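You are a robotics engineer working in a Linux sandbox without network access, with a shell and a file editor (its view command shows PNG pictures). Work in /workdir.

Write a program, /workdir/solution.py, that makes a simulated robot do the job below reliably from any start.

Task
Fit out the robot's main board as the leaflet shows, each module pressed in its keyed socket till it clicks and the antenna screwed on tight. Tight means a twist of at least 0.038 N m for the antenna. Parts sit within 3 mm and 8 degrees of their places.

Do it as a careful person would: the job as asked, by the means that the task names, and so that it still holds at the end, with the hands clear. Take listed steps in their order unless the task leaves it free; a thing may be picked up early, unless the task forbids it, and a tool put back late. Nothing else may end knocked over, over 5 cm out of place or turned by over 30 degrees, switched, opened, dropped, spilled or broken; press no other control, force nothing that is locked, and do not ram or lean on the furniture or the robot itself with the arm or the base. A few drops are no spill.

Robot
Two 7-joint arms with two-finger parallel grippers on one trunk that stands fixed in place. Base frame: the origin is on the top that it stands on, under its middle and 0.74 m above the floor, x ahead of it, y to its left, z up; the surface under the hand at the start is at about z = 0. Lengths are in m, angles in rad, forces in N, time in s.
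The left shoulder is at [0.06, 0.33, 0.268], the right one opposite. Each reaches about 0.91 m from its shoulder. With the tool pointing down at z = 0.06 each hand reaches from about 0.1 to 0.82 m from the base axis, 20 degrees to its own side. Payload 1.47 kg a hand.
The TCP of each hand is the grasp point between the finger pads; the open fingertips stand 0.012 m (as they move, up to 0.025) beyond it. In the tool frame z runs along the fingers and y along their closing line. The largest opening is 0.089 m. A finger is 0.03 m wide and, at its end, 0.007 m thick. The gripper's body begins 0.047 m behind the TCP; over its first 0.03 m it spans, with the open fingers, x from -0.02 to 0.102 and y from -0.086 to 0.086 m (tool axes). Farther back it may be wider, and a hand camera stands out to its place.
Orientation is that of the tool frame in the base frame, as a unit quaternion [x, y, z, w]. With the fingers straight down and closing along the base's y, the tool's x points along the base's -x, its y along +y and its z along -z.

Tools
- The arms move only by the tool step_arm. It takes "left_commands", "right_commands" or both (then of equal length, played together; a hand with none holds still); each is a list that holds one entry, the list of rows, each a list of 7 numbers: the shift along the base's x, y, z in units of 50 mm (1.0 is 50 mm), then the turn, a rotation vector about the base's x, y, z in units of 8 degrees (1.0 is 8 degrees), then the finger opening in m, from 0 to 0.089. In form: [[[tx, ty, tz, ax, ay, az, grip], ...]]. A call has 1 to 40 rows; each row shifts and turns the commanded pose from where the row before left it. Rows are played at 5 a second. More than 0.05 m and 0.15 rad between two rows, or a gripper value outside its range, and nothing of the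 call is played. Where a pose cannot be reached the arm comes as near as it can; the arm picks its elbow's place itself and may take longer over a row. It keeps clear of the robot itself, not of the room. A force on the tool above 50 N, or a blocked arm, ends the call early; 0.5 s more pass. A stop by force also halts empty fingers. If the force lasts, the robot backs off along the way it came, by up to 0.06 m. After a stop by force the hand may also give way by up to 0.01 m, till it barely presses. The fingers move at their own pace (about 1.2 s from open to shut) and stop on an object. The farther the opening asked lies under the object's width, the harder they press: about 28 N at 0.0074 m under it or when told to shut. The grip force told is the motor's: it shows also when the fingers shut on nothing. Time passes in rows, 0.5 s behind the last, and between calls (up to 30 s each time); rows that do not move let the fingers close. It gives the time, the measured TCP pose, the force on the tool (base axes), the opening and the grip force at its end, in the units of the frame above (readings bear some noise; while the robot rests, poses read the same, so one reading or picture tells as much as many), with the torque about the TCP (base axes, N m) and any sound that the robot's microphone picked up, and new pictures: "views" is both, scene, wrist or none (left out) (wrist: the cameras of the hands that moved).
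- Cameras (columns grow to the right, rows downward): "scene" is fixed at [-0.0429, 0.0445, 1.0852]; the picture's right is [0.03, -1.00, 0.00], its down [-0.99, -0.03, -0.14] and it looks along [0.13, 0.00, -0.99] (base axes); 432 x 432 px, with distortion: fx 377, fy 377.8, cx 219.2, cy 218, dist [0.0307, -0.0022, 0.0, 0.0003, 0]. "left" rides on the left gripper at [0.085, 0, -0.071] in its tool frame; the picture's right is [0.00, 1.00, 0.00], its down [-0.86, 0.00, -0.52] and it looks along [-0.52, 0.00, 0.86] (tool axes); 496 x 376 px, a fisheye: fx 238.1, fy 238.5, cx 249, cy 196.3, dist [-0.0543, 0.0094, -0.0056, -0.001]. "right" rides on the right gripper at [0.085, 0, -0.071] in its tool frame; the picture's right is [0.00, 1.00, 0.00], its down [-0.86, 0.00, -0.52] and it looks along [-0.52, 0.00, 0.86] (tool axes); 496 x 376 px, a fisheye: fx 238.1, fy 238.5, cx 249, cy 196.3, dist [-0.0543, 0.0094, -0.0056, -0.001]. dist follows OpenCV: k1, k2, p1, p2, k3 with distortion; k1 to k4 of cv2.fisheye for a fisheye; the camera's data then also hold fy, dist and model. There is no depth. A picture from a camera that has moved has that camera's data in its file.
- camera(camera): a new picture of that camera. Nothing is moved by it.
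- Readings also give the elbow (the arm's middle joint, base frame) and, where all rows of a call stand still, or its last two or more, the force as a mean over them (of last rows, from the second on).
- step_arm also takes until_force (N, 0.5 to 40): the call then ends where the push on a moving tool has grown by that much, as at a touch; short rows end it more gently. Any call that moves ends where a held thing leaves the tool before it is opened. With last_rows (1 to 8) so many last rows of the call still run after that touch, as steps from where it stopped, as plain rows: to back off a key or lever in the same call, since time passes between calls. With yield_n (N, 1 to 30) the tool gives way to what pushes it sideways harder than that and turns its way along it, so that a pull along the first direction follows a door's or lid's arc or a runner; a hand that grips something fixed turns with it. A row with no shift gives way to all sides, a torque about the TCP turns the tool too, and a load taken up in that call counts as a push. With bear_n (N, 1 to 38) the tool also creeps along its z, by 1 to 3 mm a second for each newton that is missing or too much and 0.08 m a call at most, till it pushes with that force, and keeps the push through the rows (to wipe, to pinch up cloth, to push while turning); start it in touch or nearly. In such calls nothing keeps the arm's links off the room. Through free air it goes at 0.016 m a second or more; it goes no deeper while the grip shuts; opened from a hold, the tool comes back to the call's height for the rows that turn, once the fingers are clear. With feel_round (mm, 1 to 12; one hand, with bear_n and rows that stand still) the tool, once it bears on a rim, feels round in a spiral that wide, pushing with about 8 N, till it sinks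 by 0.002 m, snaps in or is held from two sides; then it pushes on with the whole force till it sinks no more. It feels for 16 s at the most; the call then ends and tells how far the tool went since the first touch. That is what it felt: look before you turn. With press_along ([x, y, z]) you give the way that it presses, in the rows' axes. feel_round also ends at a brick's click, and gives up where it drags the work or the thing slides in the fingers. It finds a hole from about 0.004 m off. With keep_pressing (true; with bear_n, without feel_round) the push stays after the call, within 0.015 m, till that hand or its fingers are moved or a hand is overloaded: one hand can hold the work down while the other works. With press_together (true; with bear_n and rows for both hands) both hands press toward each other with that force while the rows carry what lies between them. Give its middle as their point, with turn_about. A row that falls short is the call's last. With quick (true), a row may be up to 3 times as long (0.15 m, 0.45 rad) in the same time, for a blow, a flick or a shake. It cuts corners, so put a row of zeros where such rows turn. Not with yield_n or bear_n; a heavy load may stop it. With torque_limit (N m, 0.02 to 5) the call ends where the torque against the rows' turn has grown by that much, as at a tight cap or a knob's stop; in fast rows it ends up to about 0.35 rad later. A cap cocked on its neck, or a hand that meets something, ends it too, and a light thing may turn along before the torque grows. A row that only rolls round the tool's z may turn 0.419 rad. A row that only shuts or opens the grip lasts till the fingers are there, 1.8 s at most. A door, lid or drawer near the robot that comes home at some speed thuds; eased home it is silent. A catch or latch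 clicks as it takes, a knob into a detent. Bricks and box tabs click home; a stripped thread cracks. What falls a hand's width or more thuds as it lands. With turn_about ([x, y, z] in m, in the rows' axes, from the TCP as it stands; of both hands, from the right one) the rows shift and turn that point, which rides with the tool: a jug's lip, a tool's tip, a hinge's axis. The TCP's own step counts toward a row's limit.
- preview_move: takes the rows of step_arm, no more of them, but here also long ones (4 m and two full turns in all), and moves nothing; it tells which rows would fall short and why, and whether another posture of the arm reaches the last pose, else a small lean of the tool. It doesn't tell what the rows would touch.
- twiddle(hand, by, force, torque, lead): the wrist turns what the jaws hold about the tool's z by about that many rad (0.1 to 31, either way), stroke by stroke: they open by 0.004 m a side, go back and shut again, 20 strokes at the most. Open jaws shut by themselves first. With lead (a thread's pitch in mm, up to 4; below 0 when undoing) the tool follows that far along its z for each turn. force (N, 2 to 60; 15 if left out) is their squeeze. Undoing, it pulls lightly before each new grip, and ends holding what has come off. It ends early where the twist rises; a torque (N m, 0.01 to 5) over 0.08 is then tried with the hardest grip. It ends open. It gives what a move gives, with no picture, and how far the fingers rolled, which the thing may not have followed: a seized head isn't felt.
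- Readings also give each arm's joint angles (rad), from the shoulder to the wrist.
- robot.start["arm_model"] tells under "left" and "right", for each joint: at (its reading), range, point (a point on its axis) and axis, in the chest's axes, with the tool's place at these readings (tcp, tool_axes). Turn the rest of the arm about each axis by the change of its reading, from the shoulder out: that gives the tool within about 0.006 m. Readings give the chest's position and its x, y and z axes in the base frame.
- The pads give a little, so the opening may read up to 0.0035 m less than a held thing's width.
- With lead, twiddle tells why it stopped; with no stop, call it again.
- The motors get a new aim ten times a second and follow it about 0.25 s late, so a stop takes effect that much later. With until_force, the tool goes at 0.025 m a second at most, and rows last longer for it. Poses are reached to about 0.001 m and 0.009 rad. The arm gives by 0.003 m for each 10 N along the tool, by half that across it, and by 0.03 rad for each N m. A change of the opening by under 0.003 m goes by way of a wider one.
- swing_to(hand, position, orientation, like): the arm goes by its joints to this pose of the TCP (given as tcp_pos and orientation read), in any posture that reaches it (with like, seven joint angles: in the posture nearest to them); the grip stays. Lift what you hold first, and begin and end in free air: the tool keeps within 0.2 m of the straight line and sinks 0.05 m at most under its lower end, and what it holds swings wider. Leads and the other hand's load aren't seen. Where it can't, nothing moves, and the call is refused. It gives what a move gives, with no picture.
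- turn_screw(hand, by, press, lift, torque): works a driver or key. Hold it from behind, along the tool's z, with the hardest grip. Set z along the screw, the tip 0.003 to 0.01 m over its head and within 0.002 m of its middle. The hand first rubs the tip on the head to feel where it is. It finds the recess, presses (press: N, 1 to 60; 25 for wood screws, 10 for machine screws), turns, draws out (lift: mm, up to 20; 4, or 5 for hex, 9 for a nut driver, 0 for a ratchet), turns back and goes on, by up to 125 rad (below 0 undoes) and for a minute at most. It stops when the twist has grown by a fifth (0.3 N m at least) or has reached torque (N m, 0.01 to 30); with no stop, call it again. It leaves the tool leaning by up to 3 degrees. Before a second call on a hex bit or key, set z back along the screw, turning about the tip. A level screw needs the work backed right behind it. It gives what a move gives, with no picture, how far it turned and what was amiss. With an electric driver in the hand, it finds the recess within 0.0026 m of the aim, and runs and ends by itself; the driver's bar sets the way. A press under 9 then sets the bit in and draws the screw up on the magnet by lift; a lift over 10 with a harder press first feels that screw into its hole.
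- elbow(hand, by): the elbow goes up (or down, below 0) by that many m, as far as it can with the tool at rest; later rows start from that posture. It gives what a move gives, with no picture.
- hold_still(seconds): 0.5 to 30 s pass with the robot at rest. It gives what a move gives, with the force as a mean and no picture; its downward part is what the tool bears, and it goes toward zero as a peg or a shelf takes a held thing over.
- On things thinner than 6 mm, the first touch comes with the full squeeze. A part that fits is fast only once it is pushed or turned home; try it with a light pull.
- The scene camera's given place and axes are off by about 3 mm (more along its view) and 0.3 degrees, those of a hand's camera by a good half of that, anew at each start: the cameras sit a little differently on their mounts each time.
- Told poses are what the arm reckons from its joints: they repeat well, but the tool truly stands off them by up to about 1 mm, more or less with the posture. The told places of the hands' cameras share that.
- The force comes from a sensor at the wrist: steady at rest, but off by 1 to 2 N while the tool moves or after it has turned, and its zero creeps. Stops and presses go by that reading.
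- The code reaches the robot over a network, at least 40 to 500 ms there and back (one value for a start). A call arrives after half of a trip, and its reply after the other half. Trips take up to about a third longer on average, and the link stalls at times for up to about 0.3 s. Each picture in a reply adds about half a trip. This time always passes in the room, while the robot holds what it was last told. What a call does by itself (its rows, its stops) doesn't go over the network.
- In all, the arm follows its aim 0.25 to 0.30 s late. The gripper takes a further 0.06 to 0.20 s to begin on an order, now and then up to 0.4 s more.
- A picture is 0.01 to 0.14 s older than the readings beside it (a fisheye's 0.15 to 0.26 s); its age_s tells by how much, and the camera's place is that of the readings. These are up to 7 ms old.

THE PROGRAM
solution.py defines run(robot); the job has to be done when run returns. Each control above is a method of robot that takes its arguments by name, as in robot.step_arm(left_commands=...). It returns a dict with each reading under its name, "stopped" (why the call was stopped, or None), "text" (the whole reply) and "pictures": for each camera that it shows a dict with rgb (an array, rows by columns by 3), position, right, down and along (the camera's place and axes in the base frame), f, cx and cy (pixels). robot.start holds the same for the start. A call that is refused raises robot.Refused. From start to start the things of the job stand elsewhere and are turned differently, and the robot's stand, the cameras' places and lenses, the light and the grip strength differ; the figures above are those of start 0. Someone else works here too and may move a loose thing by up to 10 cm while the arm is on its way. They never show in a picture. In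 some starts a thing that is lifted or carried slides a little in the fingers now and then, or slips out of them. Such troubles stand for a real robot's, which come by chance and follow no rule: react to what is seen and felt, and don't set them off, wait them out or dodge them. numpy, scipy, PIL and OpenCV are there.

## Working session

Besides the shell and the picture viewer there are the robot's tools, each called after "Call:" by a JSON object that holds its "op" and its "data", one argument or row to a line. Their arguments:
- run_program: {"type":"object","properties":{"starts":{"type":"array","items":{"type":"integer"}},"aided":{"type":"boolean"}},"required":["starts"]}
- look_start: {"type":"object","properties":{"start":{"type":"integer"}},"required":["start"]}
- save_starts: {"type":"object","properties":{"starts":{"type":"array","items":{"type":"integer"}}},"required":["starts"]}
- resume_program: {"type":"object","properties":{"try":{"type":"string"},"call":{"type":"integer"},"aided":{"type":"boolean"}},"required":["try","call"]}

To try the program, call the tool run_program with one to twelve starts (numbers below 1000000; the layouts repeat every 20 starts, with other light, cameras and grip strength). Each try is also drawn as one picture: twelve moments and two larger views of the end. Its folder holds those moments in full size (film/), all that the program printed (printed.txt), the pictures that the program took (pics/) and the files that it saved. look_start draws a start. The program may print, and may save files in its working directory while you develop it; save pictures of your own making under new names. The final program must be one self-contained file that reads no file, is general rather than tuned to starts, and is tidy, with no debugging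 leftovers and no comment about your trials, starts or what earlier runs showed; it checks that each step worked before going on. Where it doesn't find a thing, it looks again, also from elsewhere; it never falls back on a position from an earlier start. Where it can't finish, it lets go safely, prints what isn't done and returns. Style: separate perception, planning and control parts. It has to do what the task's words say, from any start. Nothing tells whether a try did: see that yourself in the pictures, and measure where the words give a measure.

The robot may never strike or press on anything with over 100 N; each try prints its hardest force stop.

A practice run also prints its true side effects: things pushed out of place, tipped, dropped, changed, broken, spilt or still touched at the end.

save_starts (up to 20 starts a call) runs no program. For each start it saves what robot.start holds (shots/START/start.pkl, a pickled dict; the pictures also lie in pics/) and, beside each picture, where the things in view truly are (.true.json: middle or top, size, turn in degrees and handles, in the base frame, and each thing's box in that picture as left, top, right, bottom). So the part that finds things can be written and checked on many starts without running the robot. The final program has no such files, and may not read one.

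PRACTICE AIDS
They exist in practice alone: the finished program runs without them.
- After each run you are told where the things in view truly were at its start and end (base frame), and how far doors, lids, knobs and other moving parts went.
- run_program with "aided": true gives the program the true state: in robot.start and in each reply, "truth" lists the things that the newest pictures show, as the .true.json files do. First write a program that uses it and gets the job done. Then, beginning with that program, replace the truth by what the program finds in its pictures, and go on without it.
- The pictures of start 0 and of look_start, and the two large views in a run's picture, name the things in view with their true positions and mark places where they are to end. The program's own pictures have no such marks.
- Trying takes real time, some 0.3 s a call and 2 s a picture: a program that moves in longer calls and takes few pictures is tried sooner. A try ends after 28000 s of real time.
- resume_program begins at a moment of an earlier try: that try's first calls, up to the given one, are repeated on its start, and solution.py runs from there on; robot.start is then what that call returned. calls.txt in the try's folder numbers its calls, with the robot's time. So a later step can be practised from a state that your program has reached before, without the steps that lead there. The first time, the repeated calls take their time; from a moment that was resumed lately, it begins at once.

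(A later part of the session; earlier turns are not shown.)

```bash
            if not self.know(other) or self.pick(other, (2, 3, 0)):
                return
        part.suspect = True
        raise Setback(f'there is no way to take hold of the {part.kind.name}')

    def deliver(self, arm):
        """Bring the held part to its seat if its turn has come and it is held fit for that; else put it down."""
        part = arm.held.part
        planner = self.planner(part)
        due = part.kind is self.step and not arm.held.doubtful
        for moves in (1, 2, 3, 4, 0)[not due:]:
            planner.effort = 0
            for drop in itertools.islice(planner.drops(arm.kinematics, arm.held.grasp, moves), 4):
                if self.handler.bring(arm, drop):
                    (self.handler.put_down if drop.seat is None else self.handler.seat)(arm, drop)
                    if part.seat is not None:
                        print(f'The {part.kind.name} is in its place.')
                    return
        raise Setback(f'there is nowhere to bring the {part.kind.name}')

    def recover(self):
        """After a setback: a part that has left the fingers has to be looked for."""
        arm = self.holder
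        if arm and arm.empty:
            self.scout.lose(arm.held.part, arm.tool.p)
            arm.held, arm.opening = None, 0.01

    def wind_up(self):
        """Let go safely, take the hands out of the way and tell what is left undone."""
        for _ in range(3):
            try:
                if self.holder:
                    self.holder.held.doubtful = True
                    self.deliver(self.holder)
                for arm in self.rig.arms:
                    self.rig.park(arm)
                break
            except (Setback, self.rig.arms[0].robot.Refused):
                self.recover()
        undone = [f'{len(self.world.free_seats(kind))} x {kind.name}' for kind in STEPS if self.world.free_seats(kind)]
        undone += ['tightening the antenna'] * (not self.tight)
        print(f"Not done: {', '.join(undone)}." if undone else 'The main board is fitted out.')


def run(robot):
    job = Job(robot)
    try:
        job.do()
    except GiveUp as reason:
        print(f'Giving up: {reason}.')
    job.wind_up()
E
python3 - <<'E'
from ed import F
F('70').rep('''@dataclass
class Hold:
    part: Part
    grasp: Grasp
''','''class GiveUp(Exception):
    """The job cannot be finished."""


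@dataclass
class Hold:
    """A part in the fingers. A `doubtful` one is to be put down and looked at anew."""
    part: Part
    grasp: Grasp
    doubtful: bool = False
''').rep('''        if self.held and self.width < max(self.held.grasp.grip.width - 6 * MM, 2.5 * MM):
''','''        if self.held and self.empty:
''').rep('''    @property
    def parked(self):''','''    @property
    def empty(self):
        """Whether the fingers have shut farther than the held part would let them."""
        return self.width < max(self.held.grasp.grip.width - 6 * MM, 2.5 * MM)

    @property
    def parked(self):''')
F('10').rep('''    def shifted(self, shift):
        return Pose(self.R, self.p + shift)
''','''    @property
    def quaternion(self):
        vector = rotation_vector(self.R)
        return np.r_[unit(vector) * math.sin(norm(vector) / 2), math.cos(norm(vector) / 2)]

    def shifted(self, shift):
        return Pose(self.R, self.p + shift)
''')
F('20').rep('''    @functools.cached_property
    def face(self):''','''    @property
    def round(self):
        """Whether the pads touch along a line only."""
        return np.subtract(self.high, self.low).min() <= 2 and self.high[2] - self.low[2] > 2

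    @functools.cached_property
    def face(self):''')
F('25').rep('''    failures: int = 0
''','''    suspect: bool = False
    false_alarms: int = 0
    failures: int = 0
''').rep('''    parts: list = field(default_factory=list)

    def seat_pose''','''    parts: list = field(default_factory=list)
    hazards: list = field(default_factory=list)

    def seat_pose''').rep('self.supports() + self.furniture() + self.part_blocks(without)','self.supports() + self.furniture() + self.hazards + self.part_blocks(without)')
F('36').rep('''def agreement(world, part, view):''','''def agreement(world, part, view, without=()):''').rep('''    gain, area = evidence(part.kind.shape, part.pose, sightings_of(world, part.kind, part.middle, [view], [part]))
''','''    sightings = sightings_of(world, part.kind, part.middle, [view], [part, *without])
    gain, area = evidence(part.kind.shape, part.pose, sightings)
''')
F('34').between('def views_of(','def find_parts','''def views_of(spot, views, count, things=()):
    """The nearest views in which a spot shows."""
    points, found = spot + 0.012 * OUTLOOKS[::16], []
    for view in views:
        local = view.camera.inverse(points)
        columns, rows, distance = view.lens.project(*local.T)
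        shows = (np.minimum(columns, rows) > 0) & (rows < view.lens.size[0]) & (columns < view.lens.size[1])
        shows &= local[:, 2] > distance * math.cos(FIELD_OF_VIEW)
        shows &= distance < render(view.camera, unit(local), [*things, *view.hand])[0] + 0.03
        if shows.mean() > 0.8:
            found.append((distance[0], view))
    return [view for _, view in sorted(found, key=lambda pair: pair[0])[:count]]


''').between('def find_parts',None,'''def find_parts(world, views):
    """Add to the world those missing parts that the views show. Returns the spots that it cannot explain."""
    if not views or not world.missing():
        return []
    things = world.things()
    sightings = [Sighting(view, things + view.hand) for view in views]
    maps, leads = {}, []
    for kind in world.missing():
        marked = [np.clip(colour_odds()[:, kind.marks].max(axis=1)[s.cells] - s.expected, 0, 5) * (s.colour < PAPER)
                  for s in sightings]
        maps[kind] = np.max([blurred(votes(sightings, marked, height), 0.005) for height in (0.008, 0.024)], axis=0)
    for spot, strength in peaks(np.max(list(maps.values()), axis=0), 0.012, 30):
        spot = spot + Z * 0.016
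        if strength < 0.6 or not world.missing():
            break
        if Obstacles(world.furniture() + world.part_blocks()).distances(spot).min() < 0.006:
            continue
        cell, near = tuple(np.rint((spot - MAP[0, 0]) / MAP_STEP).astype(int)[:2]), views_of(spot, views, 4, things)
        fits = [(fit_part(world, kind, spot, near)[0], kind) for kind in world.missing()
                if maps[kind][cell] > 0.4 * strength and len(near) > 1]
        fit, kind = max(fits, key=lambda pair: pair[0].gain, default=(None, None))
        trace('   spot', spot[:2], round(strength, 2), [(k.name[:3], int(f.gain), round(f.quality, 1)) for f, k in fits]) #DEV
        if fit and fit.quality > 2.2:
            world.parts.append(Part(kind, fit.pose))
        else:
            leads.append(spot)
    return leads
''').rep("print('bench'","trace('bench'").rep("print('leaflet'","trace('leaflet'")
F('55').between('    def plans(self):',None,'''    def plans(self, move_counts):
        """Yield ways to begin, trying each count of moves in turn."""
        for moves in move_counts:
            self.effort = 0
            yield from self.picks(self.part.pose, moves, tries=12 if moves == 1 else 5)


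def plan_screwing(world, antenna):
    """Yield (arm, grasp, access) for holding the antenna's nut from straight above, best first."""
    grip, options = ANTENNA.grips[0], []
    for arm, yaw in itertools.product(world.arms, np.arange(0, 360, 30) * DEG):
        obstacles = world.obstacles(arm, [antenna])
        tool = Pose(tool_rotation(yaw), antenna.pose.p + Z * (4 * MM + fingertip(grip.width)))
        grasp = Grasp(antenna.pose.inverse @ tool, grip)
        cost = arm.strain(tool, obstacles) + abs(wrap(yaw - arm.azimuth(tool.p) - math.pi))
        if cost < math.inf and hand_body(grip.width + 0.01).clears(obstacles, tool, LEAST_GAP):
            options.append((cost, arm, grasp, Access(tool, grip.width + 0.012, 0.06 * Z)))
    for _, *option in sorted(options, key=lambda option: option[0]):
        yield option
''').rep('''class Planner:''','''def squeezed(grasp):
    """The grasp as it ends up once the pads have shut: the part is centred and lies flat on them."""
    grip, part = grasp.grip, grasp.tool.inverse
    centre, axis = part(grip.face.mean(axis=0)), part.R @ rotation(Z * grip.turn)[:, grip.axis]
    return Grasp(part.turned(swing(axis, Y * np.sign(axis[1])), centre).shifted(-Y * centre[1]).inverse, grip)


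class Planner:''')
E
cat > devwrap.py <<'E'


# ---------------------------------------------------------------- development only
import os, sys, time, pickle, traceback, types
np.set_printoptions(precision=4, suppress=True, linewidth=250, legacy='1.25')
class Dev: calls = 0; t = 0.0; truth = {}; last = []; out = None; t0 = time.time(); pic = 0
def trace(*a):
    def f(x):
        if isinstance(x, float): return '%.3g' % x
        if isinstance(x, list): return '[' + ' '.join(f(y) for y in x) + ']'
        return str(x)
    print('%4d %6.1f ' % (Dev.calls, Dev.t) + ' '.join(f(x) for x in a), file=Dev.out or sys.stdout, flush=True)
def offset(a, b, shape, axes=np.eye(3)):
    return '(mm %.1f %.1f %.1f deg %.1f %.1f %.1f)' % (*((b(shape.middle) - a(shape.middle)) @ axes / MM), *(rotation_vector(b.R @ a.R.T) @ axes / DEG))
def compare(kind, pose):
    m = pose(kind.shape.middle); s = 'at %.3f %.3f %.3f tilt %.0f' % (*m, angle_between(pose.R[:, 2], Z) / DEG)
    T = [t for t in Dev.last if t['name'] == kind.name and norm(m - t['centre']) < 0.03] or [t for t in Dev.truth.values() if t['name'] == kind.name]
    if not T: return s
    t = min(T, key=lambda t: norm(m - t['centre']))
    return s + ' TRUE-EST(%.1f %.1f %.1f tilt %s yaw %.1f)' % (*((t['centre'] - m) / MM), t['tilt'], wrap(t['yaw'] * DEG - pose.yaw) / DEG)
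def truth_of(arm): return 'F %s T %s' % (arm.reply.get(arm.name + '_mean force', arm.reply[arm.name + '_ft_force']), arm.reply[arm.name + '_torque'])
class Proxy:
    def __init__(s, robot): s.r = robot; s.start = robot.start; s.Refused = robot.Refused; s.note(robot.start)
    def note(s, d):
        Dev.t = d.get('time_s', Dev.t)
        if d.get('truth') and d.get('pictures'):
            Dev.last = d['truth']
            for t in d['truth']: Dev.truth[(t['name'], tuple(np.round(t['centre'], 2)))] = t
    def __getattr__(s, name):
        def call(**kw):
            Dev.calls += 1
            try: d = getattr(s.r, name)(**kw)
            except s.Refused as e: trace('  REFUSED', name, str(e)[:200]); raise
            s.note(d); hand = kw.get('hand') or ('left' if 'left_commands' in kw else 'right')
            extra = [l for l in d['text'].split('\n') if not re.match(r'(time_s|left_|right_|chest|views|pictures|truth|\s*$)', l)]
            extra = [l.split('; the commanded')[0].replace('the force on the tool changed by as much as was asked', 'force')[:230] for l in extra if 'pics/' not in l and 'every row is in reach' not in l]
            opts = {k: v for k, v in kw.items() if k in ('until_force', 'bear_n', 'feel_round', 'by', 'torque_limit')}
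            if name != 'preview_move' or extra:
                rows = len(kw[hand + '_commands'][0]) if hand + '_commands' in kw else ''
                trace('   .', name, hand[0], rows, opts or '', np.round(np.array(d.get(hand + '_tcp_pos', [0])) * 1000, 1), 'w', d.get(hand + '_gripper_width'), 'PIC' * bool(d.get('pictures')), extra or '')
            return d
        return call
def shared():
    S = {('kind', k.name): k for k in STEPS}; S.update({('grip', k.name, i): g for k in STEPS for i, g in enumerate(k.grips)})
    S.update({('class', n): c for n, c in globals().items() if isinstance(c, type) and c.__module__ == Pose.__module__}); return S
def save(obj, fn):
    ids = {id(v): k for k, v in shared().items()}
    class P(pickle.Pickler):
        def persistent_id(s, o):
            if isinstance(o, Proxy): return ('robot',)
            if isinstance(o, Lens): return ('lens', o.size, o.focal, o.centre, o.distortion)
            return ids.get(id(o))
        def reducer_override(s, o):
            if isinstance(o, View): return o.__reduce_ex__(4)[:2] + ({k: v for k, v in o.__dict__.items() if k not in ('rgb', 'cells')},)
            return NotImplemented
    with open(fn, 'wb') as f: P(f, 4).dump(obj)
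def restore(fn, robot=None):
    S = shared()
    class U(pickle.Unpickler):
        def persistent_load(s, k): return robot if k == ('robot',) else lens_of(*k[1:]) if k[0] == 'lens' else S[k]
    return U(open(fn, 'rb')).load()
def checkpoint(job):
    if Dev.out:
        trace('ROUND', job.step and job.step.name, 'real %.0f cpu %.0f' % (time.time() - Dev.t0, time.process_time()))
        save((job, Dev.calls, Dev.truth), 'ck_%04d.pkl' % Dev.calls)
def snapshot(name, *things):
    if Dev.out: save(things, 'snap_%04d_%s.pkl' % (Dev.calls, name))
plain_run = run
def run(robot):
    global Job
    Dev.out = open('trace.txt', 'w'); proxy = Proxy(robot)
    if 'arm_model' not in robot.start:
        job, Dev.calls, Dev.truth = restore(open('/workdir/resume.txt').read().strip(), proxy)
        real = Job; Job = lambda robot: job; globals()['Job_'] = real
        _shared = shared
        globals()['shared'] = lambda: {**{k: v for k, v in _shared().items() if k != ('class', 'Job_')}, ('class', 'Job'): real}
    try: plain_run(proxy)
    except Exception: traceback.print_exc(file=Dev.out); traceback.print_exc()
    print('sim %.0f real %.0f cpu %.0f calls %d' % (Dev.t, time.time() - Dev.t0, time.process_time(), Dev.calls))
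E
cat > build.py <<'E'
"""build.py -> core.py (dev import); build.py dev -> also solution.py with tracing; build.py final -> clean solution.py"""
import glob,sys
src='\n\n'.join(open(f).read().rstrip('\n')+'\n' for f in sorted(glob.glob('/workdir/src/*.py')))
dev="import os; os.environ['OPENBLAS_NUM_THREADS']='1'\n"+src+open('/workdir/devwrap.py').read()
clean=''.join(l for l in src.splitlines(True) if not l.rstrip().endswith('#DEV'))
open('/workdir/core.py','w').write(dev); open('/workdir/clean.py','w').write(clean)
compile(clean,'clean','exec')
if 'dev' in sys.argv: open('/workdir/solution.py','w').write(dev)
if 'final' in sys.argv: open('/workdir/solution.py','w').write(clean)
print(clean.count('\n'),'lines')
E
python3 - <<'E'
from ed import F
F('30').rep("self.size, self.focal, self.centre = size, focal, centre","self.size, self.focal, self.centre, self.distortion = size, focal, centre, distortion")
E
python3 build.py dev; python3 -m pyflakes core.py 2>/dev/null | head; python3 -c "
from core import *
for k in STEPS: print(k.name,[g.round for g in k.grips][:3])"
```

```text
2463 lines
gyro module [False, False, False]
processor board [False, False]
relay [False, False, False]
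fuse [False, False]
capacitor [True, True, True]
driver card [False, False]
radio module [False, False]
antenna [True, True, True]
```

Call:
{"op": "run_program", "data": {
  "starts": [9,12],
  "aided": true
}}

```text
start 9: the program ran to its end; ended at 422 s after 166 calls; force stops 0; side effects: none; picture: runs/017_start9/film.png
truly, at the start (base frame, m): gyro module middle [0.393, -0.079, 0.008], turned 95.0 degrees; processor board middle [0.504, -0.228, 0.013], turned 95.0 degrees; fuse middle [0.091, 0.189, 0.014], turned -119.0 degrees; fuse middle [0.461, 0.206, 0.014], turned -135.0 degrees; relay middle [0.253, -0.098, 0.018], turned -95.0 degrees; capacitor middle [0.164, -0.107, 0.023], turned -83.0 degrees; capacitor middle [0.183, 0.034, 0.023], turned -39.0 degrees; driver card middle [0.523, 0.341, 0.021], turned 15.0 degrees; driver card middle [0.467, 0.098, 0.021], turned -172.0 degrees; driver card middle [0.195, 0.126, 0.021], turned 102.0 degrees; driver card middle [0.129, 0.139, 0.021], turned 35.0 degrees; radio module middle [0.479, -0.026, 0.013], turned -85.0 degrees; antenna middle [0.302, -0.249, 0.038], turned -90.0 degrees; leaflet middle [0.636, 0.063, 0.133], turned -98.0 degrees
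truly, at the end (base frame, m): gyro module middle [0.334, 0.05, 0.034], turned -90.0 degrees; processor board middle [0.334, 0.05, 0.04], turned -90.0 degrees; fuse middle [0.145, 0.222, 0.004], turned -89.0 degrees; fuse middle [0.512, -0.263, 0.004], turned -150.0 degrees; relay middle [0.272, 0.014, 0.041], turned -89.0 degrees; capacitor middle [0.164, -0.107, 0.023], turned -83.0 degrees; capacitor middle [0.183, 0.034, 0.023], turned -39.0 degrees; driver card middle [0.523, 0.341, 0.021], turned 15.0 degrees; driver card middle [0.467, 0.098, 0.021], turned -172.0 degrees; driver card middle [0.195, 0.126, 0.021], turned 102.0 degrees; driver card middle [0.129, 0.139, 0.021], turned 35.0 degrees; antenna middle [0.302, -0.249, 0.038], turned -90.0 degrees
The gyro module is in its place.
The processor board is in its place.
The relay is in its place.
Setback: something nearby has moved.
Setback: the fuse has slid in the fingers.
Setback: the fuse has slid in the fingers.
Giving up: too many tries at the same step.
Not done: 2 x fuse, 2 x capacitor, 4 x driver card, 1 x radio module, 1 x antenna, tightening the antenna.
sim 422 real 401 cpu 87 calls 166

start 12: the program ran to its end; ended at 277 s after 130 calls; force stops 0; side effects: none; picture: runs/017_start12/film.png
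truly, at the start (base frame, m): gyro module middle [0.379, -0.189, 0.012], turned -52.0 degrees; processor board middle [0.159, -0.429, 0.013], turned -68.0 degrees; fuse middle [0.192, 0.075, 0.014], turned 5.0 degrees; fuse middle [0.2, 0.013, 0.014], turned -161.0 degrees; relay middle [0.499, -0.188, 0.014], turned -4.0 degrees; capacitor middle [0.539, -0.373, 0.023], turned -116.0 degrees; capacitor middle [0.2, -0.254, 0.023], turned -102.0 degrees; driver card middle [0.291, 0.072, 0.021], turned -115.0 degrees; driver card middle [0.154, 0.147, 0.021], turned -119.0 degrees; driver card middle [0.448, 0.067, 0.021], turned 29.0 degrees; driver card middle [0.352, 0.327, 0.021], turned 50.0 degrees; radio module middle [0.152, -0.089, 0.013], turned 100.0 degrees; antenna middle [0.302, -0.349, 0.038], turned -90.0 degrees; leaflet middle [0.599, 0.056, 0.133], turned -86.0 degrees
truly, at the end (base frame, m): gyro module middle [0.379, -0.189, 0.012], turned -52.0 degrees; processor board middle [0.159, -0.429, 0.013], turned -68.0 degrees; fuse middle [0.2, 0.013, 0.014], turned -161.0 degrees; relay middle [0.499, -0.188, 0.014], turned -4.0 degrees; capacitor middle [0.539, -0.373, 0.023], turned -116.0 degrees; capacitor middle [0.2, -0.254, 0.023], turned -102.0 degrees; driver card middle [0.291, 0.072, 0.021], turned -115.0 degrees; driver card middle [0.448, 0.067, 0.021], turned 29.0 degrees; radio module middle [0.152, -0.089, 0.013], turned 100.0 degrees; antenna middle [0.302, -0.349, 0.038], turned -90.0 degrees
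Setback: the gyro module is not as it was seen before.
Setback: the gyro module is not as it was seen before.
Setback: the gyro module is not as it was seen before.
Setback: the gyro module is not as it was seen before.
Setback: the gyro module is not as it was seen before.
Setback: the gyro module is not as it was seen before.
Setback: the gyro module is not as it was seen before.
Setback: the gyro module is not as it was seen before.
Setback: the gyro module is not as it was seen before.
Setback: the gyro module is not as it was seen before.
Setback: the gyro module is not as it was seen before.
Giving up: too many tries at the same step.
Not done: 1 x gyro module, 1 x processor board, 1 x relay, 2 x fuse, 2 x capacitor, 4 x driver card, 1 x radio module, 1 x antenna, tightening the antenna.
sim 277 real 243 cpu 45 calls 130
```

```bash
cd /workdir; cut -c1-260 runs/017_start9/trace.txt | grep -v "spot" | sed -n 1,260p | grep -v " go " | tail -215
```

```text
   0    0.0 ROUND gyro module real 1 cpu 1
   1    1.9    . step_arm l 4  [409.6 215.9 319.2] w 0.0888 PIC [left joints allow a turn about the tool's z of: [0.349, -6.283]]
   2    3.2    . step_arm r 3  [ 362.8 -147.   349.7] w 0.0888 PIC [right joints allow a turn about the tool's z of: [6.283, -1.745]]
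   2    3.2 bench 1.92 48749
   2    3.2 leaflet 1.68 59342
   2    3.2 ROUND gyro module real 7 cpu 3
   4    9.9    . step_arm r 18  [ 236.1 -710.2  329.3] w 0.0888  [right joints allow a turn about the tool's z of: [4.887, -1.92]]
   5   12.3    . swing_to r   [ 235.9 -710.2  329.1] w 0.0888  
   7   16.2    . step_arm l 16  [178.  491.5 157.6] w 0.0888 PIC [left joints allow a turn about the tool's z of: [1.571, -6.283]]
   8   18.1    . swing_to l   [178.2 491.7 157.6] w 0.0888  
  10   20.9    . step_arm l 10  [521.4 460.6 187.1] w 0.0888 PIC [left joints allow a turn about the tool's z of: [0.698, -5.411]]
  12   23.4    . step_arm l 8  [552.1 210.2 188. ] w 0.0888 PIC [left joints allow a turn about the tool's z of: [1.396, -5.411]]
  14   26.1    . step_arm l 9  [263.2 169.1 187. ] w 0.0888 PIC [left joints allow a turn about the tool's z of: [1.745, -3.84]]
  16   28.6    . step_arm l 8  [215.3 -93.7 185.3] w 0.0888 PIC [left joints allow a turn about the tool's z of: [0.524, -5.76]]
  17   30.9    . swing_to l   [215.3 -93.6 185.3] w 0.0888  
  19   33.3    . step_arm l 8  [476.1 -71.8 172.3] w 0.0888 PIC [left joints allow a turn about the tool's z of: [0.873, -5.585]]
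  21   35.3    . step_arm l 6  [ 484.8 -134.1  151. ] w 0.0888 PIC [left joints allow a turn about the tool's z of: [1.571, -5.061]]
  23   37.8    . step_arm l 8  [ 262.8 -217.4  175.9] w 0.0888 PIC [left joints allow a turn about the tool's z of: [1.571, 0.0]]
  25   61.0    . step_arm l 10  [209.2 100.3  88.5] w 0.0888 PIC [left joints allow a turn about the tool's z of: [1.745, -6.109]]
  27   68.5    . step_arm l 33  [136.6 143.9  92. ] w 0.0888 PIC [left joints allow a turn about the tool's z of: [3.491, -3.142]]
  29   73.7    . step_arm l 16  [ -0.1 159.6  40.3] w 0.0888 PIC [left joints allow a turn about the tool's z of: [5.934, 0.0]]
  29   73.7 survey [] 
     antenna at 0.300 -0.250 0.038 tilt 0 TRUE-EST(1.8 1.0 -0.4 tilt 0 yaw 0.0) 
     relay at 0.252 -0.097 0.019 tilt 1 TRUE-EST(0.7 -0.9 -0.5 tilt 0 yaw 0.4) 
     radio module at 0.478 -0.025 0.013 tilt 0 TRUE-EST(0.7 -0.6 -0.1 tilt 0 yaw -0.1) 
     processor board at 0.503 -0.227 0.014 tilt 0 TRUE-EST(1.2 -0.5 -1.0 tilt 0 yaw -0.8) 
     capacitor at 0.182 0.034 0.024 tilt 0 TRUE-EST(0.9 -0.4 -1.0 tilt 0 yaw -0.6) 
     driver card at 0.194 0.127 0.022 tilt 0 TRUE-EST(0.9 -1.2 -0.7 tilt 0 yaw -0.2) 
     driver card at 0.522 0.342 0.022 tilt 0 TRUE-EST(0.9 -1.0 -0.8 tilt 0 yaw -0.7) 
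     driver card at 0.467 0.099 0.022 tilt 0 TRUE-EST(-0.1 -1.3 -0.7 tilt 0 yaw 0.5) 
     fuse at 0.461 0.207 0.013 tilt 0 TRUE-EST(-0.4 -1.0 0.6 tilt 0 yaw 179.7) 
     gyro module at 0.392 -0.078 0.008 tilt 4 TRUE-EST(0.6 -0.7 -0.5 tilt 0 yaw -0.1) 
     capacitor at 0.164 -0.106 0.024 tilt 0 TRUE-EST(0.5 -0.9 -0.9 tilt 0 yaw -0.1) 
     fuse at 0.091 0.190 0.015 tilt 0 TRUE-EST(0.3 -0.7 -0.7 tilt 0 yaw 179.4) 
     driver card at 0.129 0.140 0.021 tilt 0 TRUE-EST(0.0 -0.8 -0.2 tilt 0 yaw 0.4)
  29   73.7 ROUND gyro module real 87 cpu 27
  30   78.4    . swing_to l   [  0.2 159.7  40.3] w 0.0888  
  32   84.2    . step_arm l 25  [ 393.2 -123.    48.6] w 0.0888 PIC [left joints allow a turn about the tool's z of: [6.109, -1.047]]
  34   88.6    . step_arm l 18  [379.6 -80.   66.6] w 0.0888 PIC [left joints allow a turn about the tool's z of: [4.363, -2.793]]
  34   88.6 examine gyro module q 3.8 lead 1502 [5.52 2.14] at 0.392 -0.079 0.009 tilt 4 TRUE-EST(0.9 -0.5 -1.1 tilt 0 yaw 0.7)
  34   88.6 PICK gyro module left moves 1 axis 1 tilt 4 opening 0.036 tcp [ 0.3939 -0.0758  0.035 ]
  36   96.4    . step_arm l 21  [395.8 -76.3  54. ] w 0.0355 PIC [left joints allow a turn about the tool's z of: [6.109, -1.222]]
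  36   96.4 sight gyro module 5.03 (mm 0.1 0.0 -0.0 deg -0.1 -0.3 -0.3) at 0.392 -0.078 0.009 tilt 4 TRUE-EST(0.8 -0.5 -1.1 tilt 0 yaw 1.0)
  37   99.4    . step_arm l 10 {'until_force': 7} [394.6 -76.5  34.5] w 0.0355 PIC [left joints allow a turn about the tool's z of: [6.109, -1.222]]
  37   99.4 sight gyro module 4.32 (mm 0.1 -0.0 0.0 deg 0.0 -0.1 -0.1) at 0.392 -0.079 0.009 tilt 4 TRUE-EST(0.7 -0.5 -1.1 tilt 0 yaw 1.0)
  38  101.3    . step_arm l 2  [394.6 -76.5  34.5] w 0.0223  [left joints allow a turn about the tool's z of: [6.109, -1.222]]
  39  102.8    . step_arm l 4  [396.  -76.4  54.2] w 0.0223 PIC [left joints allow a turn about the tool's z of: [6.109, -1.222]]
  39  102.8 held firm 2390 slid 2270 area 1390 (mm 0.2 -0.2 0.2 deg -0.0 0.0 0.0) (mm 0.1 -0.2 0.6 deg -0.0 0.9 0.0)
  39  102.8 sight_held gyro module q 1.6 at 0.393 -0.078 0.029 tilt 4 TRUE-EST(0.5 -0.8 -0.8 tilt 0 yaw 1.1)
  39  102.8 ROUND gyro module real 112 cpu 30
  39  102.8 DROP gyro module seat 0 tilt 0 part tilt 0 [0.3334 0.0508 0.0279]
  41  110.0    . step_arm l 31  [333.7  48.8  81.6] w 0.0223 PIC [left joints allow a turn about the tool's z of: [2.269, -3.84]]
  41  110.0 held firm 2288 slid 2331 area 1400 (mm -0.0 0.1 0.1 deg -0.0 0.0 0.0) (mm -1.2 0.1 1.5 deg -0.0 -0.0 0.0)
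  41  110.0 sight_held gyro module q 1.5 at 0.333 0.051 0.056 tilt 0 TRUE-EST(-0.1 -0.4 -1.0 tilt 4 yaw 0.8)
  41  110.0 bench (mm 0.4 -0.4 -0.3 deg -0.0 -0.0 -0.0)
  42  112.8    . step_arm l 21 {'until_force': 3} [334.4  48.1  68.1] w 0.0223  [left joints allow a turn about the tool's z of: [2.269, -3.84] stopped in row 9 (left hand): force]
  43  116.3    . step_arm l 3 {'bear_n': 15, 'feel_round': 3} [334.8  48.1  60.6] w 0.0221  [left joints allow a turn about the tool's z of: [2.269, -3.84] the left tool went since the first touch: [-0.0005, -0.0001, -0.0042] heard: snap stopped in row 3 (left
  43  116.3 pressed {'force': 15, 'feel_round': 3} height -0.9 side [-0.6152  0.4579] True F [-0.94, 2.29, 7.48] T [0.06, -0.07, 0.0]
  44  117.5    . step_arm l 2  [334.8  48.1  60.5] w 0.036  [left joints allow a turn about the tool's z of: [2.269, -3.84]]
  45  118.9    . step_arm l 4  [335.1  48.3  80.1] w 0.036 PIC [left joints allow a turn about the tool's z of: [2.269, -3.84]]
  45  118.9 sits gyro module q 3.7 area 1143 (mm 0.4 0.0 -0.4 deg -0.5 -0.3 0.2) at 0.334 0.051 0.035 tilt 1 TRUE-EST(-0.2 -0.5 -1.3 tilt 0 yaw -0.2)
  45  118.9 ROUND processor board real 126 cpu 31
  47  122.4    . step_arm l 10  [ 461.  -154.9   61.8] w 0.036 PIC [left joints allow a turn about the tool's z of: [3.316, -3.665]]
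  49  125.7    . step_arm l 12  [ 464.  -159.3   52.2] w 0.036 PIC [left joints allow a turn about the tool's z of: [2.269, -4.538]]
  49  125.7 examine processor board q 5.4 lead 24879 [5.47 5.2] at 0.503 -0.227 0.014 tilt 0 TRUE-EST(0.7 -0.7 -1.0 tilt 0 yaw -0.3)
  49  125.7 PICK processor board right moves 1 axis 0 tilt 0 opening 0.06 tcp [ 0.5033 -0.2273  0.034 ]
  51  131.9    . step_arm l 22  [237.7 710.1 329.3] w 0.036  [left joints allow a turn about the tool's z of: [2.793, -4.189]]
  52  134.4    . swing_to l   [238.  710.3 329. ] w 0.036  
  54  139.2    . step_arm r 17  [ 503.9 -226.7   58.9] w 0.06 PIC [right joints allow a turn about the tool's z of: [2.793, -4.014]]
  54  139.2 sight processor board 5.09 (mm 0.8 -2.1 -0.6 deg 0.0 -0.0 -0.0) at 0.504 -0.229 0.013 tilt 0 TRUE-EST(-0.2 1.5 -0.4 tilt 0 yaw -0.2)
  55  142.5    . step_arm r 11 {'until_force': 7} [ 502.8 -229.2   33.8] w 0.06 PIC [right joints allow a turn about the tool's z of: [2.793, -4.014]]
  55  142.5 sight processor board 4.92 (mm -0.0 0.2 -0.3 deg 0.0 0.0 -0.0) at 0.504 -0.229 0.013 tilt 0 TRUE-EST(-0.1 1.3 -0.1 tilt 0 yaw -0.2)
  56  144.6    . step_arm r 2  [ 503.1 -228.9   34.1] w 0.0461  [right joints allow a turn about the tool's z of: [2.793, -4.014]]
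  57  146.2    . step_arm r 5  [ 502.4 -229.2   58.1] w 0.0461 PIC [right joints allow a turn about the tool's z of: [2.793, -4.014]]
  57  146.2 held firm 39273 slid 39247 area 8186 (mm -0.3 0.1 0.1 deg -0.0 0.0 0.1) (mm -0.5 0.1 0.3 deg -0.0 -0.2 0.1)
  57  146.2 sight_held processor board q 4.7 at 0.504 -0.230 0.037 tilt 0 TRUE-EST(-0.7 1.8 -0.0 tilt 0 yaw -0.1)
  57  146.2 ROUND processor board real 147 cpu 33
  57  146.2 DROP processor board seat 0 tilt 0 part tilt 0 [0.3334 0.0508 0.0279]
  59  148.0    . step_arm r 3  [ 503.  -228.9  128.7] w 0.0461  [right joints allow a turn about the tool's z of: [2.793, -3.84]]
  60  150.0    . swing_to r   [ 503.2 -229.1  129. ] w 0.0461  
  62  156.0    . step_arm r 26  [333.3  49.8  84.6] w 0.0461 PIC [right joints allow a turn about the tool's z of: [5.236, -1.047]]
  62  156.0 held firm 39120 slid 39134 area 8151 (mm 0.0 -0.0 0.2 deg -0.0 0.1 0.0) (mm 0.7 -0.0 -0.4 deg -0.0 0.6 0.0)
  62  156.0 sight_held processor board q 4.7 at 0.334 0.049 0.063 tilt 0 TRUE-EST(0.4 1.7 0.5 tilt 0 yaw 0.0)
  62  156.0 bench (mm 0.9 -2.3 -0.8 deg -0.0 0.0 -0.1)
  63  160.3    . step_arm r 21 {'until_force': 3} [334.   49.5  65.1] w 0.0461  [right joints allow a turn about the tool's z of: [5.411, -1.571] stopped in row 16 (right hand): force]
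  64  163.1    . step_arm r 3 {'bear_n': 15, 'feel_round': 3} [333.5  49.1  60.6] w 0.0461  [right joints allow a turn about the tool's z of: [5.411, -1.571] the right tool went since the first touch: [-0.0004, -0.0005, -0.0043] heard: snap stopped in row 3 (r
  64  163.1 pressed {'force': 15, 'feel_round': 3} height -0.7 side [ 0.1722 -0.6189] True F [-2.03, -1.96, 7.75] T [0.03, 0.0, 0.01]
  65  164.6    . step_arm r 2  [333.5  49.1  60.5] w 0.0595  [right joints allow a turn about the tool's z of: [5.411, -1.571]]
  66  166.0    . step_arm r 4  [333.3  49.5  84.3] w 0.0595 PIC [right joints allow a turn about the tool's z of: [5.236, -1.571]]
  66  166.0 sits processor board q 5.0 area 6763 (mm -0.6 0.2 0.5 deg -0.5 0.3 -0.0) at 0.334 0.048 0.040 tilt 1 TRUE-EST(0.5 1.7 -0.3 tilt 0 yaw 0.1)
  66  166.0 ROUND relay real 165 cpu 34
  68  169.4    . step_arm r 11  [296.2 -96.9  59.9] w 0.0595 PIC [right joints allow a turn about the tool's z of: [6.109, -0.698]]
  70  172.7    . step_arm r 12  [331.2 -97.8  57. ] w 0.0595 PIC [right joints allow a turn about the tool's z of: [3.84, -2.269]]
  70  172.7 examine relay q 4.9 lead 772 [5.25 4.67] at 0.253 -0.099 0.018 tilt 1 TRUE-EST(0.2 1.5 -0.2 tilt 0 yaw 0.4)
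  70  172.7 PICK relay right moves 1 axis 1 tilt 1 opening 0.032 tcp [ 0.2522 -0.1051  0.0408]
  72  177.9    . step_arm r 15  [ 250.7 -104.2   65.6] w 0.0317 PIC [right joints allow a turn about the tool's z of: [4.363, -2.443]]
  72  177.9 sight relay 4.88 (mm 0.2 -0.0 -0.7 deg 0.2 0.0 0.2) at 0.253 -0.100 0.017 tilt 1 TRUE-EST(0.0 1.5 0.5 tilt 0 yaw 0.3)
  73  181.0    . step_arm r 11 {'until_force': 7} [ 252.5 -104.5   40.7] w 0.0317 PIC [right joints allow a turn about the tool's z of: [4.538, -2.443]]
  73  181.0 sight relay 4.96 (mm 0.1 0.1 -0.1 deg 0.0 0.1 0.1) at 0.253 -0.099 0.017 tilt 1 TRUE-EST(-0.1 1.4 0.7 tilt 0 yaw 0.2)
  74  183.0    . step_arm r 2  [ 252.4 -104.6   40.6] w 0.018  [right joints allow a turn about the tool's z of: [4.538, -2.443]]
  75  184.6    . step_arm r 5  [ 252.2 -104.5   65.6] w 0.018 PIC [right joints allow a turn about the tool's z of: [4.363, -2.443]]
  75  184.6 held firm 11443 slid 11650 area 2351 (mm 0.0 0.1 0.1 deg 0.0 -0.0 -0.0) (mm 0.9 0.1 -0.6 deg 0.0 -4.5 -0.0)
  75  184.6 sight_held relay q 4.7 at 0.254 -0.099 0.042 tilt 1 TRUE-EST(-0.8 1.2 0.7 tilt 0 yaw 0.3)
  75  184.6 ROUND relay real 181 cpu 36
  75  184.6 DROP relay seat 0 tilt 0 part tilt 0 [0.2714 0.0148 0.028 ]
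  77  187.0    . step_arm r 7  [269.9   9.2  88.7] w 0.018 PIC [right joints allow a turn about the tool's z of: [3.491, -2.443]]
  77  187.0 held firm 11479 slid 11457 area 2334 (mm -0.2 0.1 -0.1 deg -0.0 -0.0 0.0) (mm -0.6 0.2 0.7 deg -0.0 9.3 0.0)
  77  187.0 sight_held relay q 4.7 at 0.271 0.015 0.066 tilt 0 TRUE-EST(-0.9 2.4 0.3 tilt 1 yaw 0.0)
  77  187.0 bench (mm 1.4 -1.6 -0.2 deg 0.0 -0.0 0.0)
  78  190.5    . step_arm r 21 {'until_force': 3} [271.7   6.8  69.6] w 0.018  [right joints allow a turn about the tool's z of: [3.491, -3.316] stopped in row 13 (right hand): force]
  79  194.0    . step_arm r 3 {'bear_n': 15, 'feel_round': 3} [271.7   6.1  63.1] w 0.018  [right joints allow a turn about the tool's z of: [3.491, -3.316] the right tool went since the first touch: [-0.0001, -0.0006, -0.0046] heard: snap stopped in row 3 (ri
  79  194.0 pressed {'force': 15, 'feel_round': 3} height -1.8 side [ 1.3977 -0.0894] True F [-1.18, -1.85, 7.64] T [-0.1, 0.0, -0.04]
  80  195.4    . step_arm r 2  [271.7   6.1  63.1] w 0.0319  [right joints allow a turn about the tool's z of: [3.491, -3.316]]
  81  196.9    . step_arm r 4  [271.7   6.   87.1] w 0.0319 PIC [right joints allow a turn about the tool's z of: [3.491, -2.443]]
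  81  196.9 sits relay q 4.6 area 1696 (mm -0.3 -0.9 -0.8 deg 0.6 0.2 0.5) at 0.272 0.012 0.041 tilt 1 TRUE-EST(-0.4 1.7 0.2 tilt 1 yaw 0.6)
  81  196.9 ROUND fuse real 194 cpu 36
  83  199.8    . step_arm r 3  [271.9   6.  157.2] w 0.0319  [right joints allow a turn about the tool's z of: [4.363, -2.443]]
  84  201.2    . swing_to r   [271.6   5.9 156.9] w 0.0319  
  86  204.8    . step_arm r 7  [134.7 105.5  92.9] w 0.0319 PIC [right joints allow a turn about the tool's z of: [3.142, -2.967]]
  88  208.5    . step_arm r 14  [ 89.1 112.   53.1] w 0.0319 PIC [right joints allow a turn about the tool's z of: [2.443, -4.538]]
  88  208.5 examine fuse q 5.0 lead 4149 [5.25 5.01] at 0.091 0.188 0.013 tilt 0 TRUE-EST(-0.2 0.9 0.9 tilt 0 yaw 0.6)
  88  208.5 PICK fuse right moves 2 axis 0 tilt 15 opening 0.043 tcp [0.0954 0.1857 0.0341]
  90  219.0    . step_arm r 33  [ 95.1 187.   63.2] w 0.0427 PIC [right joints allow a turn about the tool's z of: [1.571, -1.92]]
  90  219.0 sight fuse 4.68 (mm -0.4 -0.4 -0.3 deg 0.3 0.8 0.1) at 0.091 0.188 0.013 tilt 1 TRUE-EST(0.2 1.4 1.2 tilt 0 yaw 0.5)
  90  219.0 notice driver card [0.1941 0.1272 0.0217] -0.0386
  90  219.0 SETBACK something nearby has moved
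  90  219.0 ROUND fuse real 214 cpu 42
  92  221.0    . step_arm r 4  [139.2 159.3  96.7] w 0.0427 PIC [right joints allow a turn about the tool's z of: [1.571, -5.585]]
  94  223.7    . step_arm r 9  [153.6 193.2  84.2] w 0.0427 PIC [right joints allow a turn about the tool's z of: [2.269, -4.887]]
  94  223.7 examine driver card q 3.9 lead 4875 [3.99 4.07] at 0.195 0.124 0.021 tilt 0 TRUE-EST(-0.1 2.2 0.0 tilt 0 yaw -0.0)
  94  223.7 ROUND fuse real 219 cpu 43
  94  223.7 PICK fuse right moves 2 axis 0 tilt 16 opening 0.043 tcp [0.0953 0.1852 0.0337]
  96  229.0    . step_arm r 9  [ 95.1 186.6  62.9] w 0.0427 PIC [right joints allow a turn about the tool's z of: [1.571, -1.92]]
  96  229.0 sight fuse 4.76 (mm -0.1 0.3 0.1 deg 0.4 0.8 0.1) at 0.091 0.188 0.013 tilt 2 TRUE-EST(0.3 1.0 1.2 tilt 0 yaw 0.4)
  97  232.4    . step_arm r 12 {'until_force': 7} [ 94.6 185.7  33.1] w 0.0427 PIC [right joints allow a turn about the tool's z of: [1.571, -2.094]]
  97  232.4 sight fuse 4.25 (mm 0.0 -0.0 0.3 deg 0.2 0.8 0.1) at 0.091 0.188 0.013 tilt 2 TRUE-EST(0.3 1.1 0.9 tilt 0 yaw 0.3)
  98  234.2    . step_arm r 2  [ 94.7 185.5  33.2] w 0.0293  [right joints allow a turn about the tool's z of: [1.571, -2.094]]
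  99  235.9    . step_arm r 5  [ 94.6 185.1  62.1] w 0.0293 PIC [right joints allow a turn about the tool's z of: [1.571, -2.094]]
  99  235.9 held firm 9611 slid 9332 area 2736 (mm -0.2 -0.0 -0.1 deg 0.0 0.0 -0.0) (mm -1.5 0.0 0.2 deg 0.0 6.8 -0.0)
  99  235.9 sight_held fuse q 3.4 at 0.090 0.187 0.042 tilt 2 TRUE-EST(-0.1 0.9 0.6 tilt 0 yaw 0.6)
  99  235.9 ROUND fuse real 231 cpu 46
  99  235.9 DROP fuse seat None tilt 14 part tilt 0 [ 0.16  0.22 -0.  ]
 101  244.3    . step_arm r 30  [164.8 220.6  63.5] w 0.0293 PIC [right joints allow a turn about the tool's z of: [2.094, -0.524]]
 101  244.3 held firm 9219 slid 9100 area 2741 (mm -0.0 -0.0 0.1 deg 0.0 0.0 -0.0) (mm -1.2 0.1 1.0 deg 0.0 2.7 -0.0)
 101  244.3 sight_held fuse q 3.2 at 0.161 0.220 0.043 tilt 0 TRUE-EST(0.1 2.3 0.7 tilt 2 yaw 1.0)
 102  248.4    . step_arm r 17 {'until_force': 2.5} [164.3 220.9  33.7] w 0.0293  [right joints allow a turn about the tool's z of: [2.094, -1.92] stopped in row 17 (right hand): force]
 102  248.4 put down at height -0.5 F [-0.2, 0.0, 0.8] T [-0.02, -0.03, 0.0]
 103  249.7    . step_arm r 3 {'bear_n': 1.5} [164.4 221.1  33.7] w 0.0293  [right joints allow a turn about the tool's z of: [2.094, -1.92]]
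 104  251.1    . step_arm r 2  [164.4 221.3  32.7] w 0.0432  [right joints allow a turn about the tool's z of: [2.094, -1.92]]
 105  252.7    . step_arm r 5  [163.9 220.8  62.2] w 0.0432 PIC [right joints allow a turn about the tool's z of: [2.094, -0.524]]
 105  252.7 after release at 0.160 0.220 0.014 tilt 0 TRUE-EST(-15.0 2.0 -10.1 tilt 90 yaw 1.0) 1.38
 105  252.7 ROUND fuse real 246 cpu 47
 107  258.3    . step_arm r 23  [216.3 187.1  61.9] w 0.0432 PIC [right joints allow a turn about the tool's z of: [4.887, -2.269]]
 109  262.0    . step_arm r 14  [226.6 183.9  76.6] w 0.0432 PIC [right joints allow a turn about the tool's z of: [4.189, -1.745]]
 109  262.0 examine fuse q 5.4 lead 7092 [5.56 5.32] at 0.146 0.220 0.004 tilt 90 TRUE-EST(-1.2 1.5 -0.3 tilt 90 yaw 0.5)
 109  262.0 ROUND fuse real 254 cpu 49
 109  262.0 PICK fuse right moves 3 axis 0 tilt 15 opening 0.043 tcp [0.1501 0.2205 0.0297]
 110  268.4    . swing_to r   [226.5 183.9  76.8] w 0.0432  
 110  268.4 PICK fuse right moves 3 axis 0 tilt 15 opening 0.043 tcp [0.1501 0.2205 0.0297]
 110  268.4 PICK fuse right moves 3 axis 0 tilt 20 opening 0.043 tcp [0.1465 0.2205 0.0307]
 110  268.4 PICK fuse right moves 3 axis 0 tilt 20 opening 0.043 tcp [0.1465 0.2205 0.0307]
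 110  268.4 PICK fuse right moves 3 axis 0 tilt 25 opening 0.043 tcp [0.1514 0.2205 0.0312]
 110  268.4 PICK fuse right moves 4 axis 0 tilt 15 opening 0.043 tcp [0.1501 0.2205 0.0297]
 110  268.4 PICK fuse right moves 4 axis 0 tilt 15 opening 0.043 tcp [0.1501 0.2205 0.0297]
 110  268.4 PICK fuse right moves 4 axis 0 tilt 20 opening 0.043 tcp [0.1465 0.2205 0.0307]
 110  268.4 ROUND fuse real 285 cpu 78
 112  296.0    . step_arm r 9  [500.2 229.6  80.1] w 0.0432 PIC [right joints allow a turn about the tool's z of: [6.283, -0.873]]
 114  298.6    . step_arm r 9  [500.9 273.8  76.6] w 0.0432 PIC [right joints allow a turn about the tool's z of: [5.236, -1.396]]
 114  298.6 examine fuse q 5.0 lead 4419 [5.29 4.91] at 0.462 0.204 0.014 tilt 0 TRUE-EST(-1.3 1.6 0.3 tilt 0 yaw -178.6)
 114  298.6 PICK fuse right moves 1 axis 1 tilt 0 opening 0.022 tcp [0.4623 0.2044 0.0373]
 116  305.8    . step_arm r 27  [461.4 205.   59.8] w 0.0221 PIC [right joints allow a turn about the tool's z of: [3.316, -3.491]]
 116  305.8 sight fuse 3.44 (mm -0.2 0.2 0.0 deg -0.6 -0.5 0.2) at 0.462 0.205 0.014 tilt 1 TRUE-EST(-1.1 1.4 0.3 tilt 0 yaw -178.8)
 117  308.8    . step_arm r 10 {'until_force': 7} [460.9 205.8  37.7] w 0.0221 PIC [right joints allow a turn about the tool's z of: [3.316, -3.491]]
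 117  308.8 sight fuse 3.37 (mm 0.1 0.0 -0.1 deg -0.4 -0.4 0.2) at 0.462 0.205 0.014 tilt 1 TRUE-EST(-1.1 1.4 0.4 tilt 0 yaw -179.0)
 118  310.6    . step_arm r 2  [461.  205.9  37.8] w 0.0084  [right joints allow a turn about the tool's z of: [3.316, -3.491]]
 119  312.1    . step_arm r 4  [460.9 205.6  61.5] w 0.0084 PIC [right joints allow a turn about the tool's z of: [3.142, -3.491]]
 119  312.1 held firm 3151 slid 3201 area 1132 (mm -0.1 0.0 0.0 deg 0.0 -0.0 0.0) (mm -1.3 0.1 0.5 deg -0.0 -2.4 0.0)
 119  312.1 sight_held fuse q 2.6 at 0.462 0.204 0.037 tilt 1 TRUE-EST(-0.7 1.6 1.0 tilt 0 yaw -179.8)
 119  312.1 ROUND fuse real 311 cpu 79
 119  312.1 DROP fuse seat 0 tilt 0 part tilt 0 [0.2694 0.0868 0.028 ]
 121  315.9    . step_arm r 13  [268.4  88.1  89.2] w 0.0084 PIC [right joints allow a turn about the tool's z of: [3.665, -2.618]]
 121  315.9 held firm -50 slid 275 area 1135 (mm -0.0 -0.4 -0.0 deg 0.0 -0.0 -0.0) (mm 5.8 -0.6 -0.4 deg 0.0 40.2 -0.0)
 121  315.9 sight_held fuse q 0.3 at 0.269 0.093 0.065 tilt 40 TRUE-EST(0.4 -4.1 -0.4 tilt 1 yaw 179.9)
 121  315.9 SETBACK the fuse has slid in the fingers
 121  315.9 ROUND fuse real 315 cpu 79
 121  315.9 DROP fuse seat None tilt 40 part tilt 0 [ 0.52 -0.24 -0.  ]
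 123  322.7    . step_arm r 29  [ 529.5 -239.7   64.4] w 0.0084 PIC [right joints allow a turn about the tool's z of: [3.491, -3.84]]
 123  322.7 held firm -145 slid 248 area 933 (mm 0.1 -0.0 0.1 deg 0.0 -0.0 -0.0) (mm -3.8 0.1 8.8 deg 0.0 7.6 0.0)
 123  322.7 sight_held fuse q 0.3 at 0.511 -0.240 0.038 tilt 8 TRUE-EST(4.3 0.2 7.7 tilt 40 yaw -180.0)
 123  322.7 SETBACK the fuse has slid in the fingers
 123  322.7 ROUND fuse real 321 cpu 79
 123  322.7 DROP fuse seat None tilt 48 part tilt 0 [ 0.52 -0.26 -0.  ]
 125  331.2    . step_arm r 37  [ 508.6 -239.8   64.1] w 0.0084 PIC [right joints allow a turn about the tool's z of: [3.84, -2.269]]
 125  331.2 held firm -993 slid -1009 area 748 (mm -0.2 0.1 -0.1 deg 0.0 0.0 0.0) (mm -0.6 0.2 0.1 deg 0.0 0.0 0.0)
 125  331.2 sight_held fuse q -1.2 at 0.521 -0.260 0.041 tilt 0 TRUE-EST(-2.9 6.5 6.7 tilt 48 yaw 179.9)
 126  335.4    . step_arm r 17 {'until_force': 2.5} [ 508.4 -238.9   34.1] w 0.0084  [right joints allow a turn about the tool's z of: [4.887, -2.443]]
 126  335.4 put down at height -2.9 F [-0.1, -0.1, 0.2] T [0.01, -0.01, 0.02]
 127  336.7    . step_arm r 3 {'bear_n': 1.5} [ 508.5 -238.8   34. ] w 0.0084  [right joints allow a turn about the tool's z of: [4.887, -2.443]]
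 128  338.1    . step_arm r 2  [ 508.5 -238.6   33. ] w 0.0223  [right joints allow a turn about the tool's z of: [4.887, -2.443]]
 129  339.7    . step_arm r 5  [ 507.9 -239.5   59.4] w 0.0223 PIC [right joints allow a turn about the tool's z of: [3.84, -2.269]]
 129  339.7 after release at 0.520 -0.260 0.014 tilt 0 TRUE-EST(-8.0 17.0 0.9 tilt 90 yaw 0.0) 3.99
 129  339.7 ROUND fuse real 335 cpu 80
 131  342.7    . step_arm r 10  [ 552.1 -315.7   61.8] w 0.0223 PIC [right joints allow a turn about the tool's z of: [5.76, -1.047]]
 133  345.9    . step_arm r 12  [ 558.2 -328.7   52.7] w 0.0223 PIC [right joints allow a turn about the tool's z of: [4.712, -2.443]]
 133  345.9 examine fuse q 4.4 lead 2056 [5.16 4.05] at 0.511 -0.244 0.014 tilt 90 TRUE-EST(0.7 0.7 0.8 tilt 90 yaw -0.1)
 133  345.9 ROUND fuse real 340 cpu 80
 133  345.9 PICK fuse right moves 2 axis 1 tilt 45 opening 0.022 tcp [ 0.5003 -0.2247  0.036 ]
 135  352.9    . step_arm r 28  [ 500.  -225.2   64.4] w 0.0223 PIC [right joints allow a turn about the tool's z of: [1.745, -5.411]]
```

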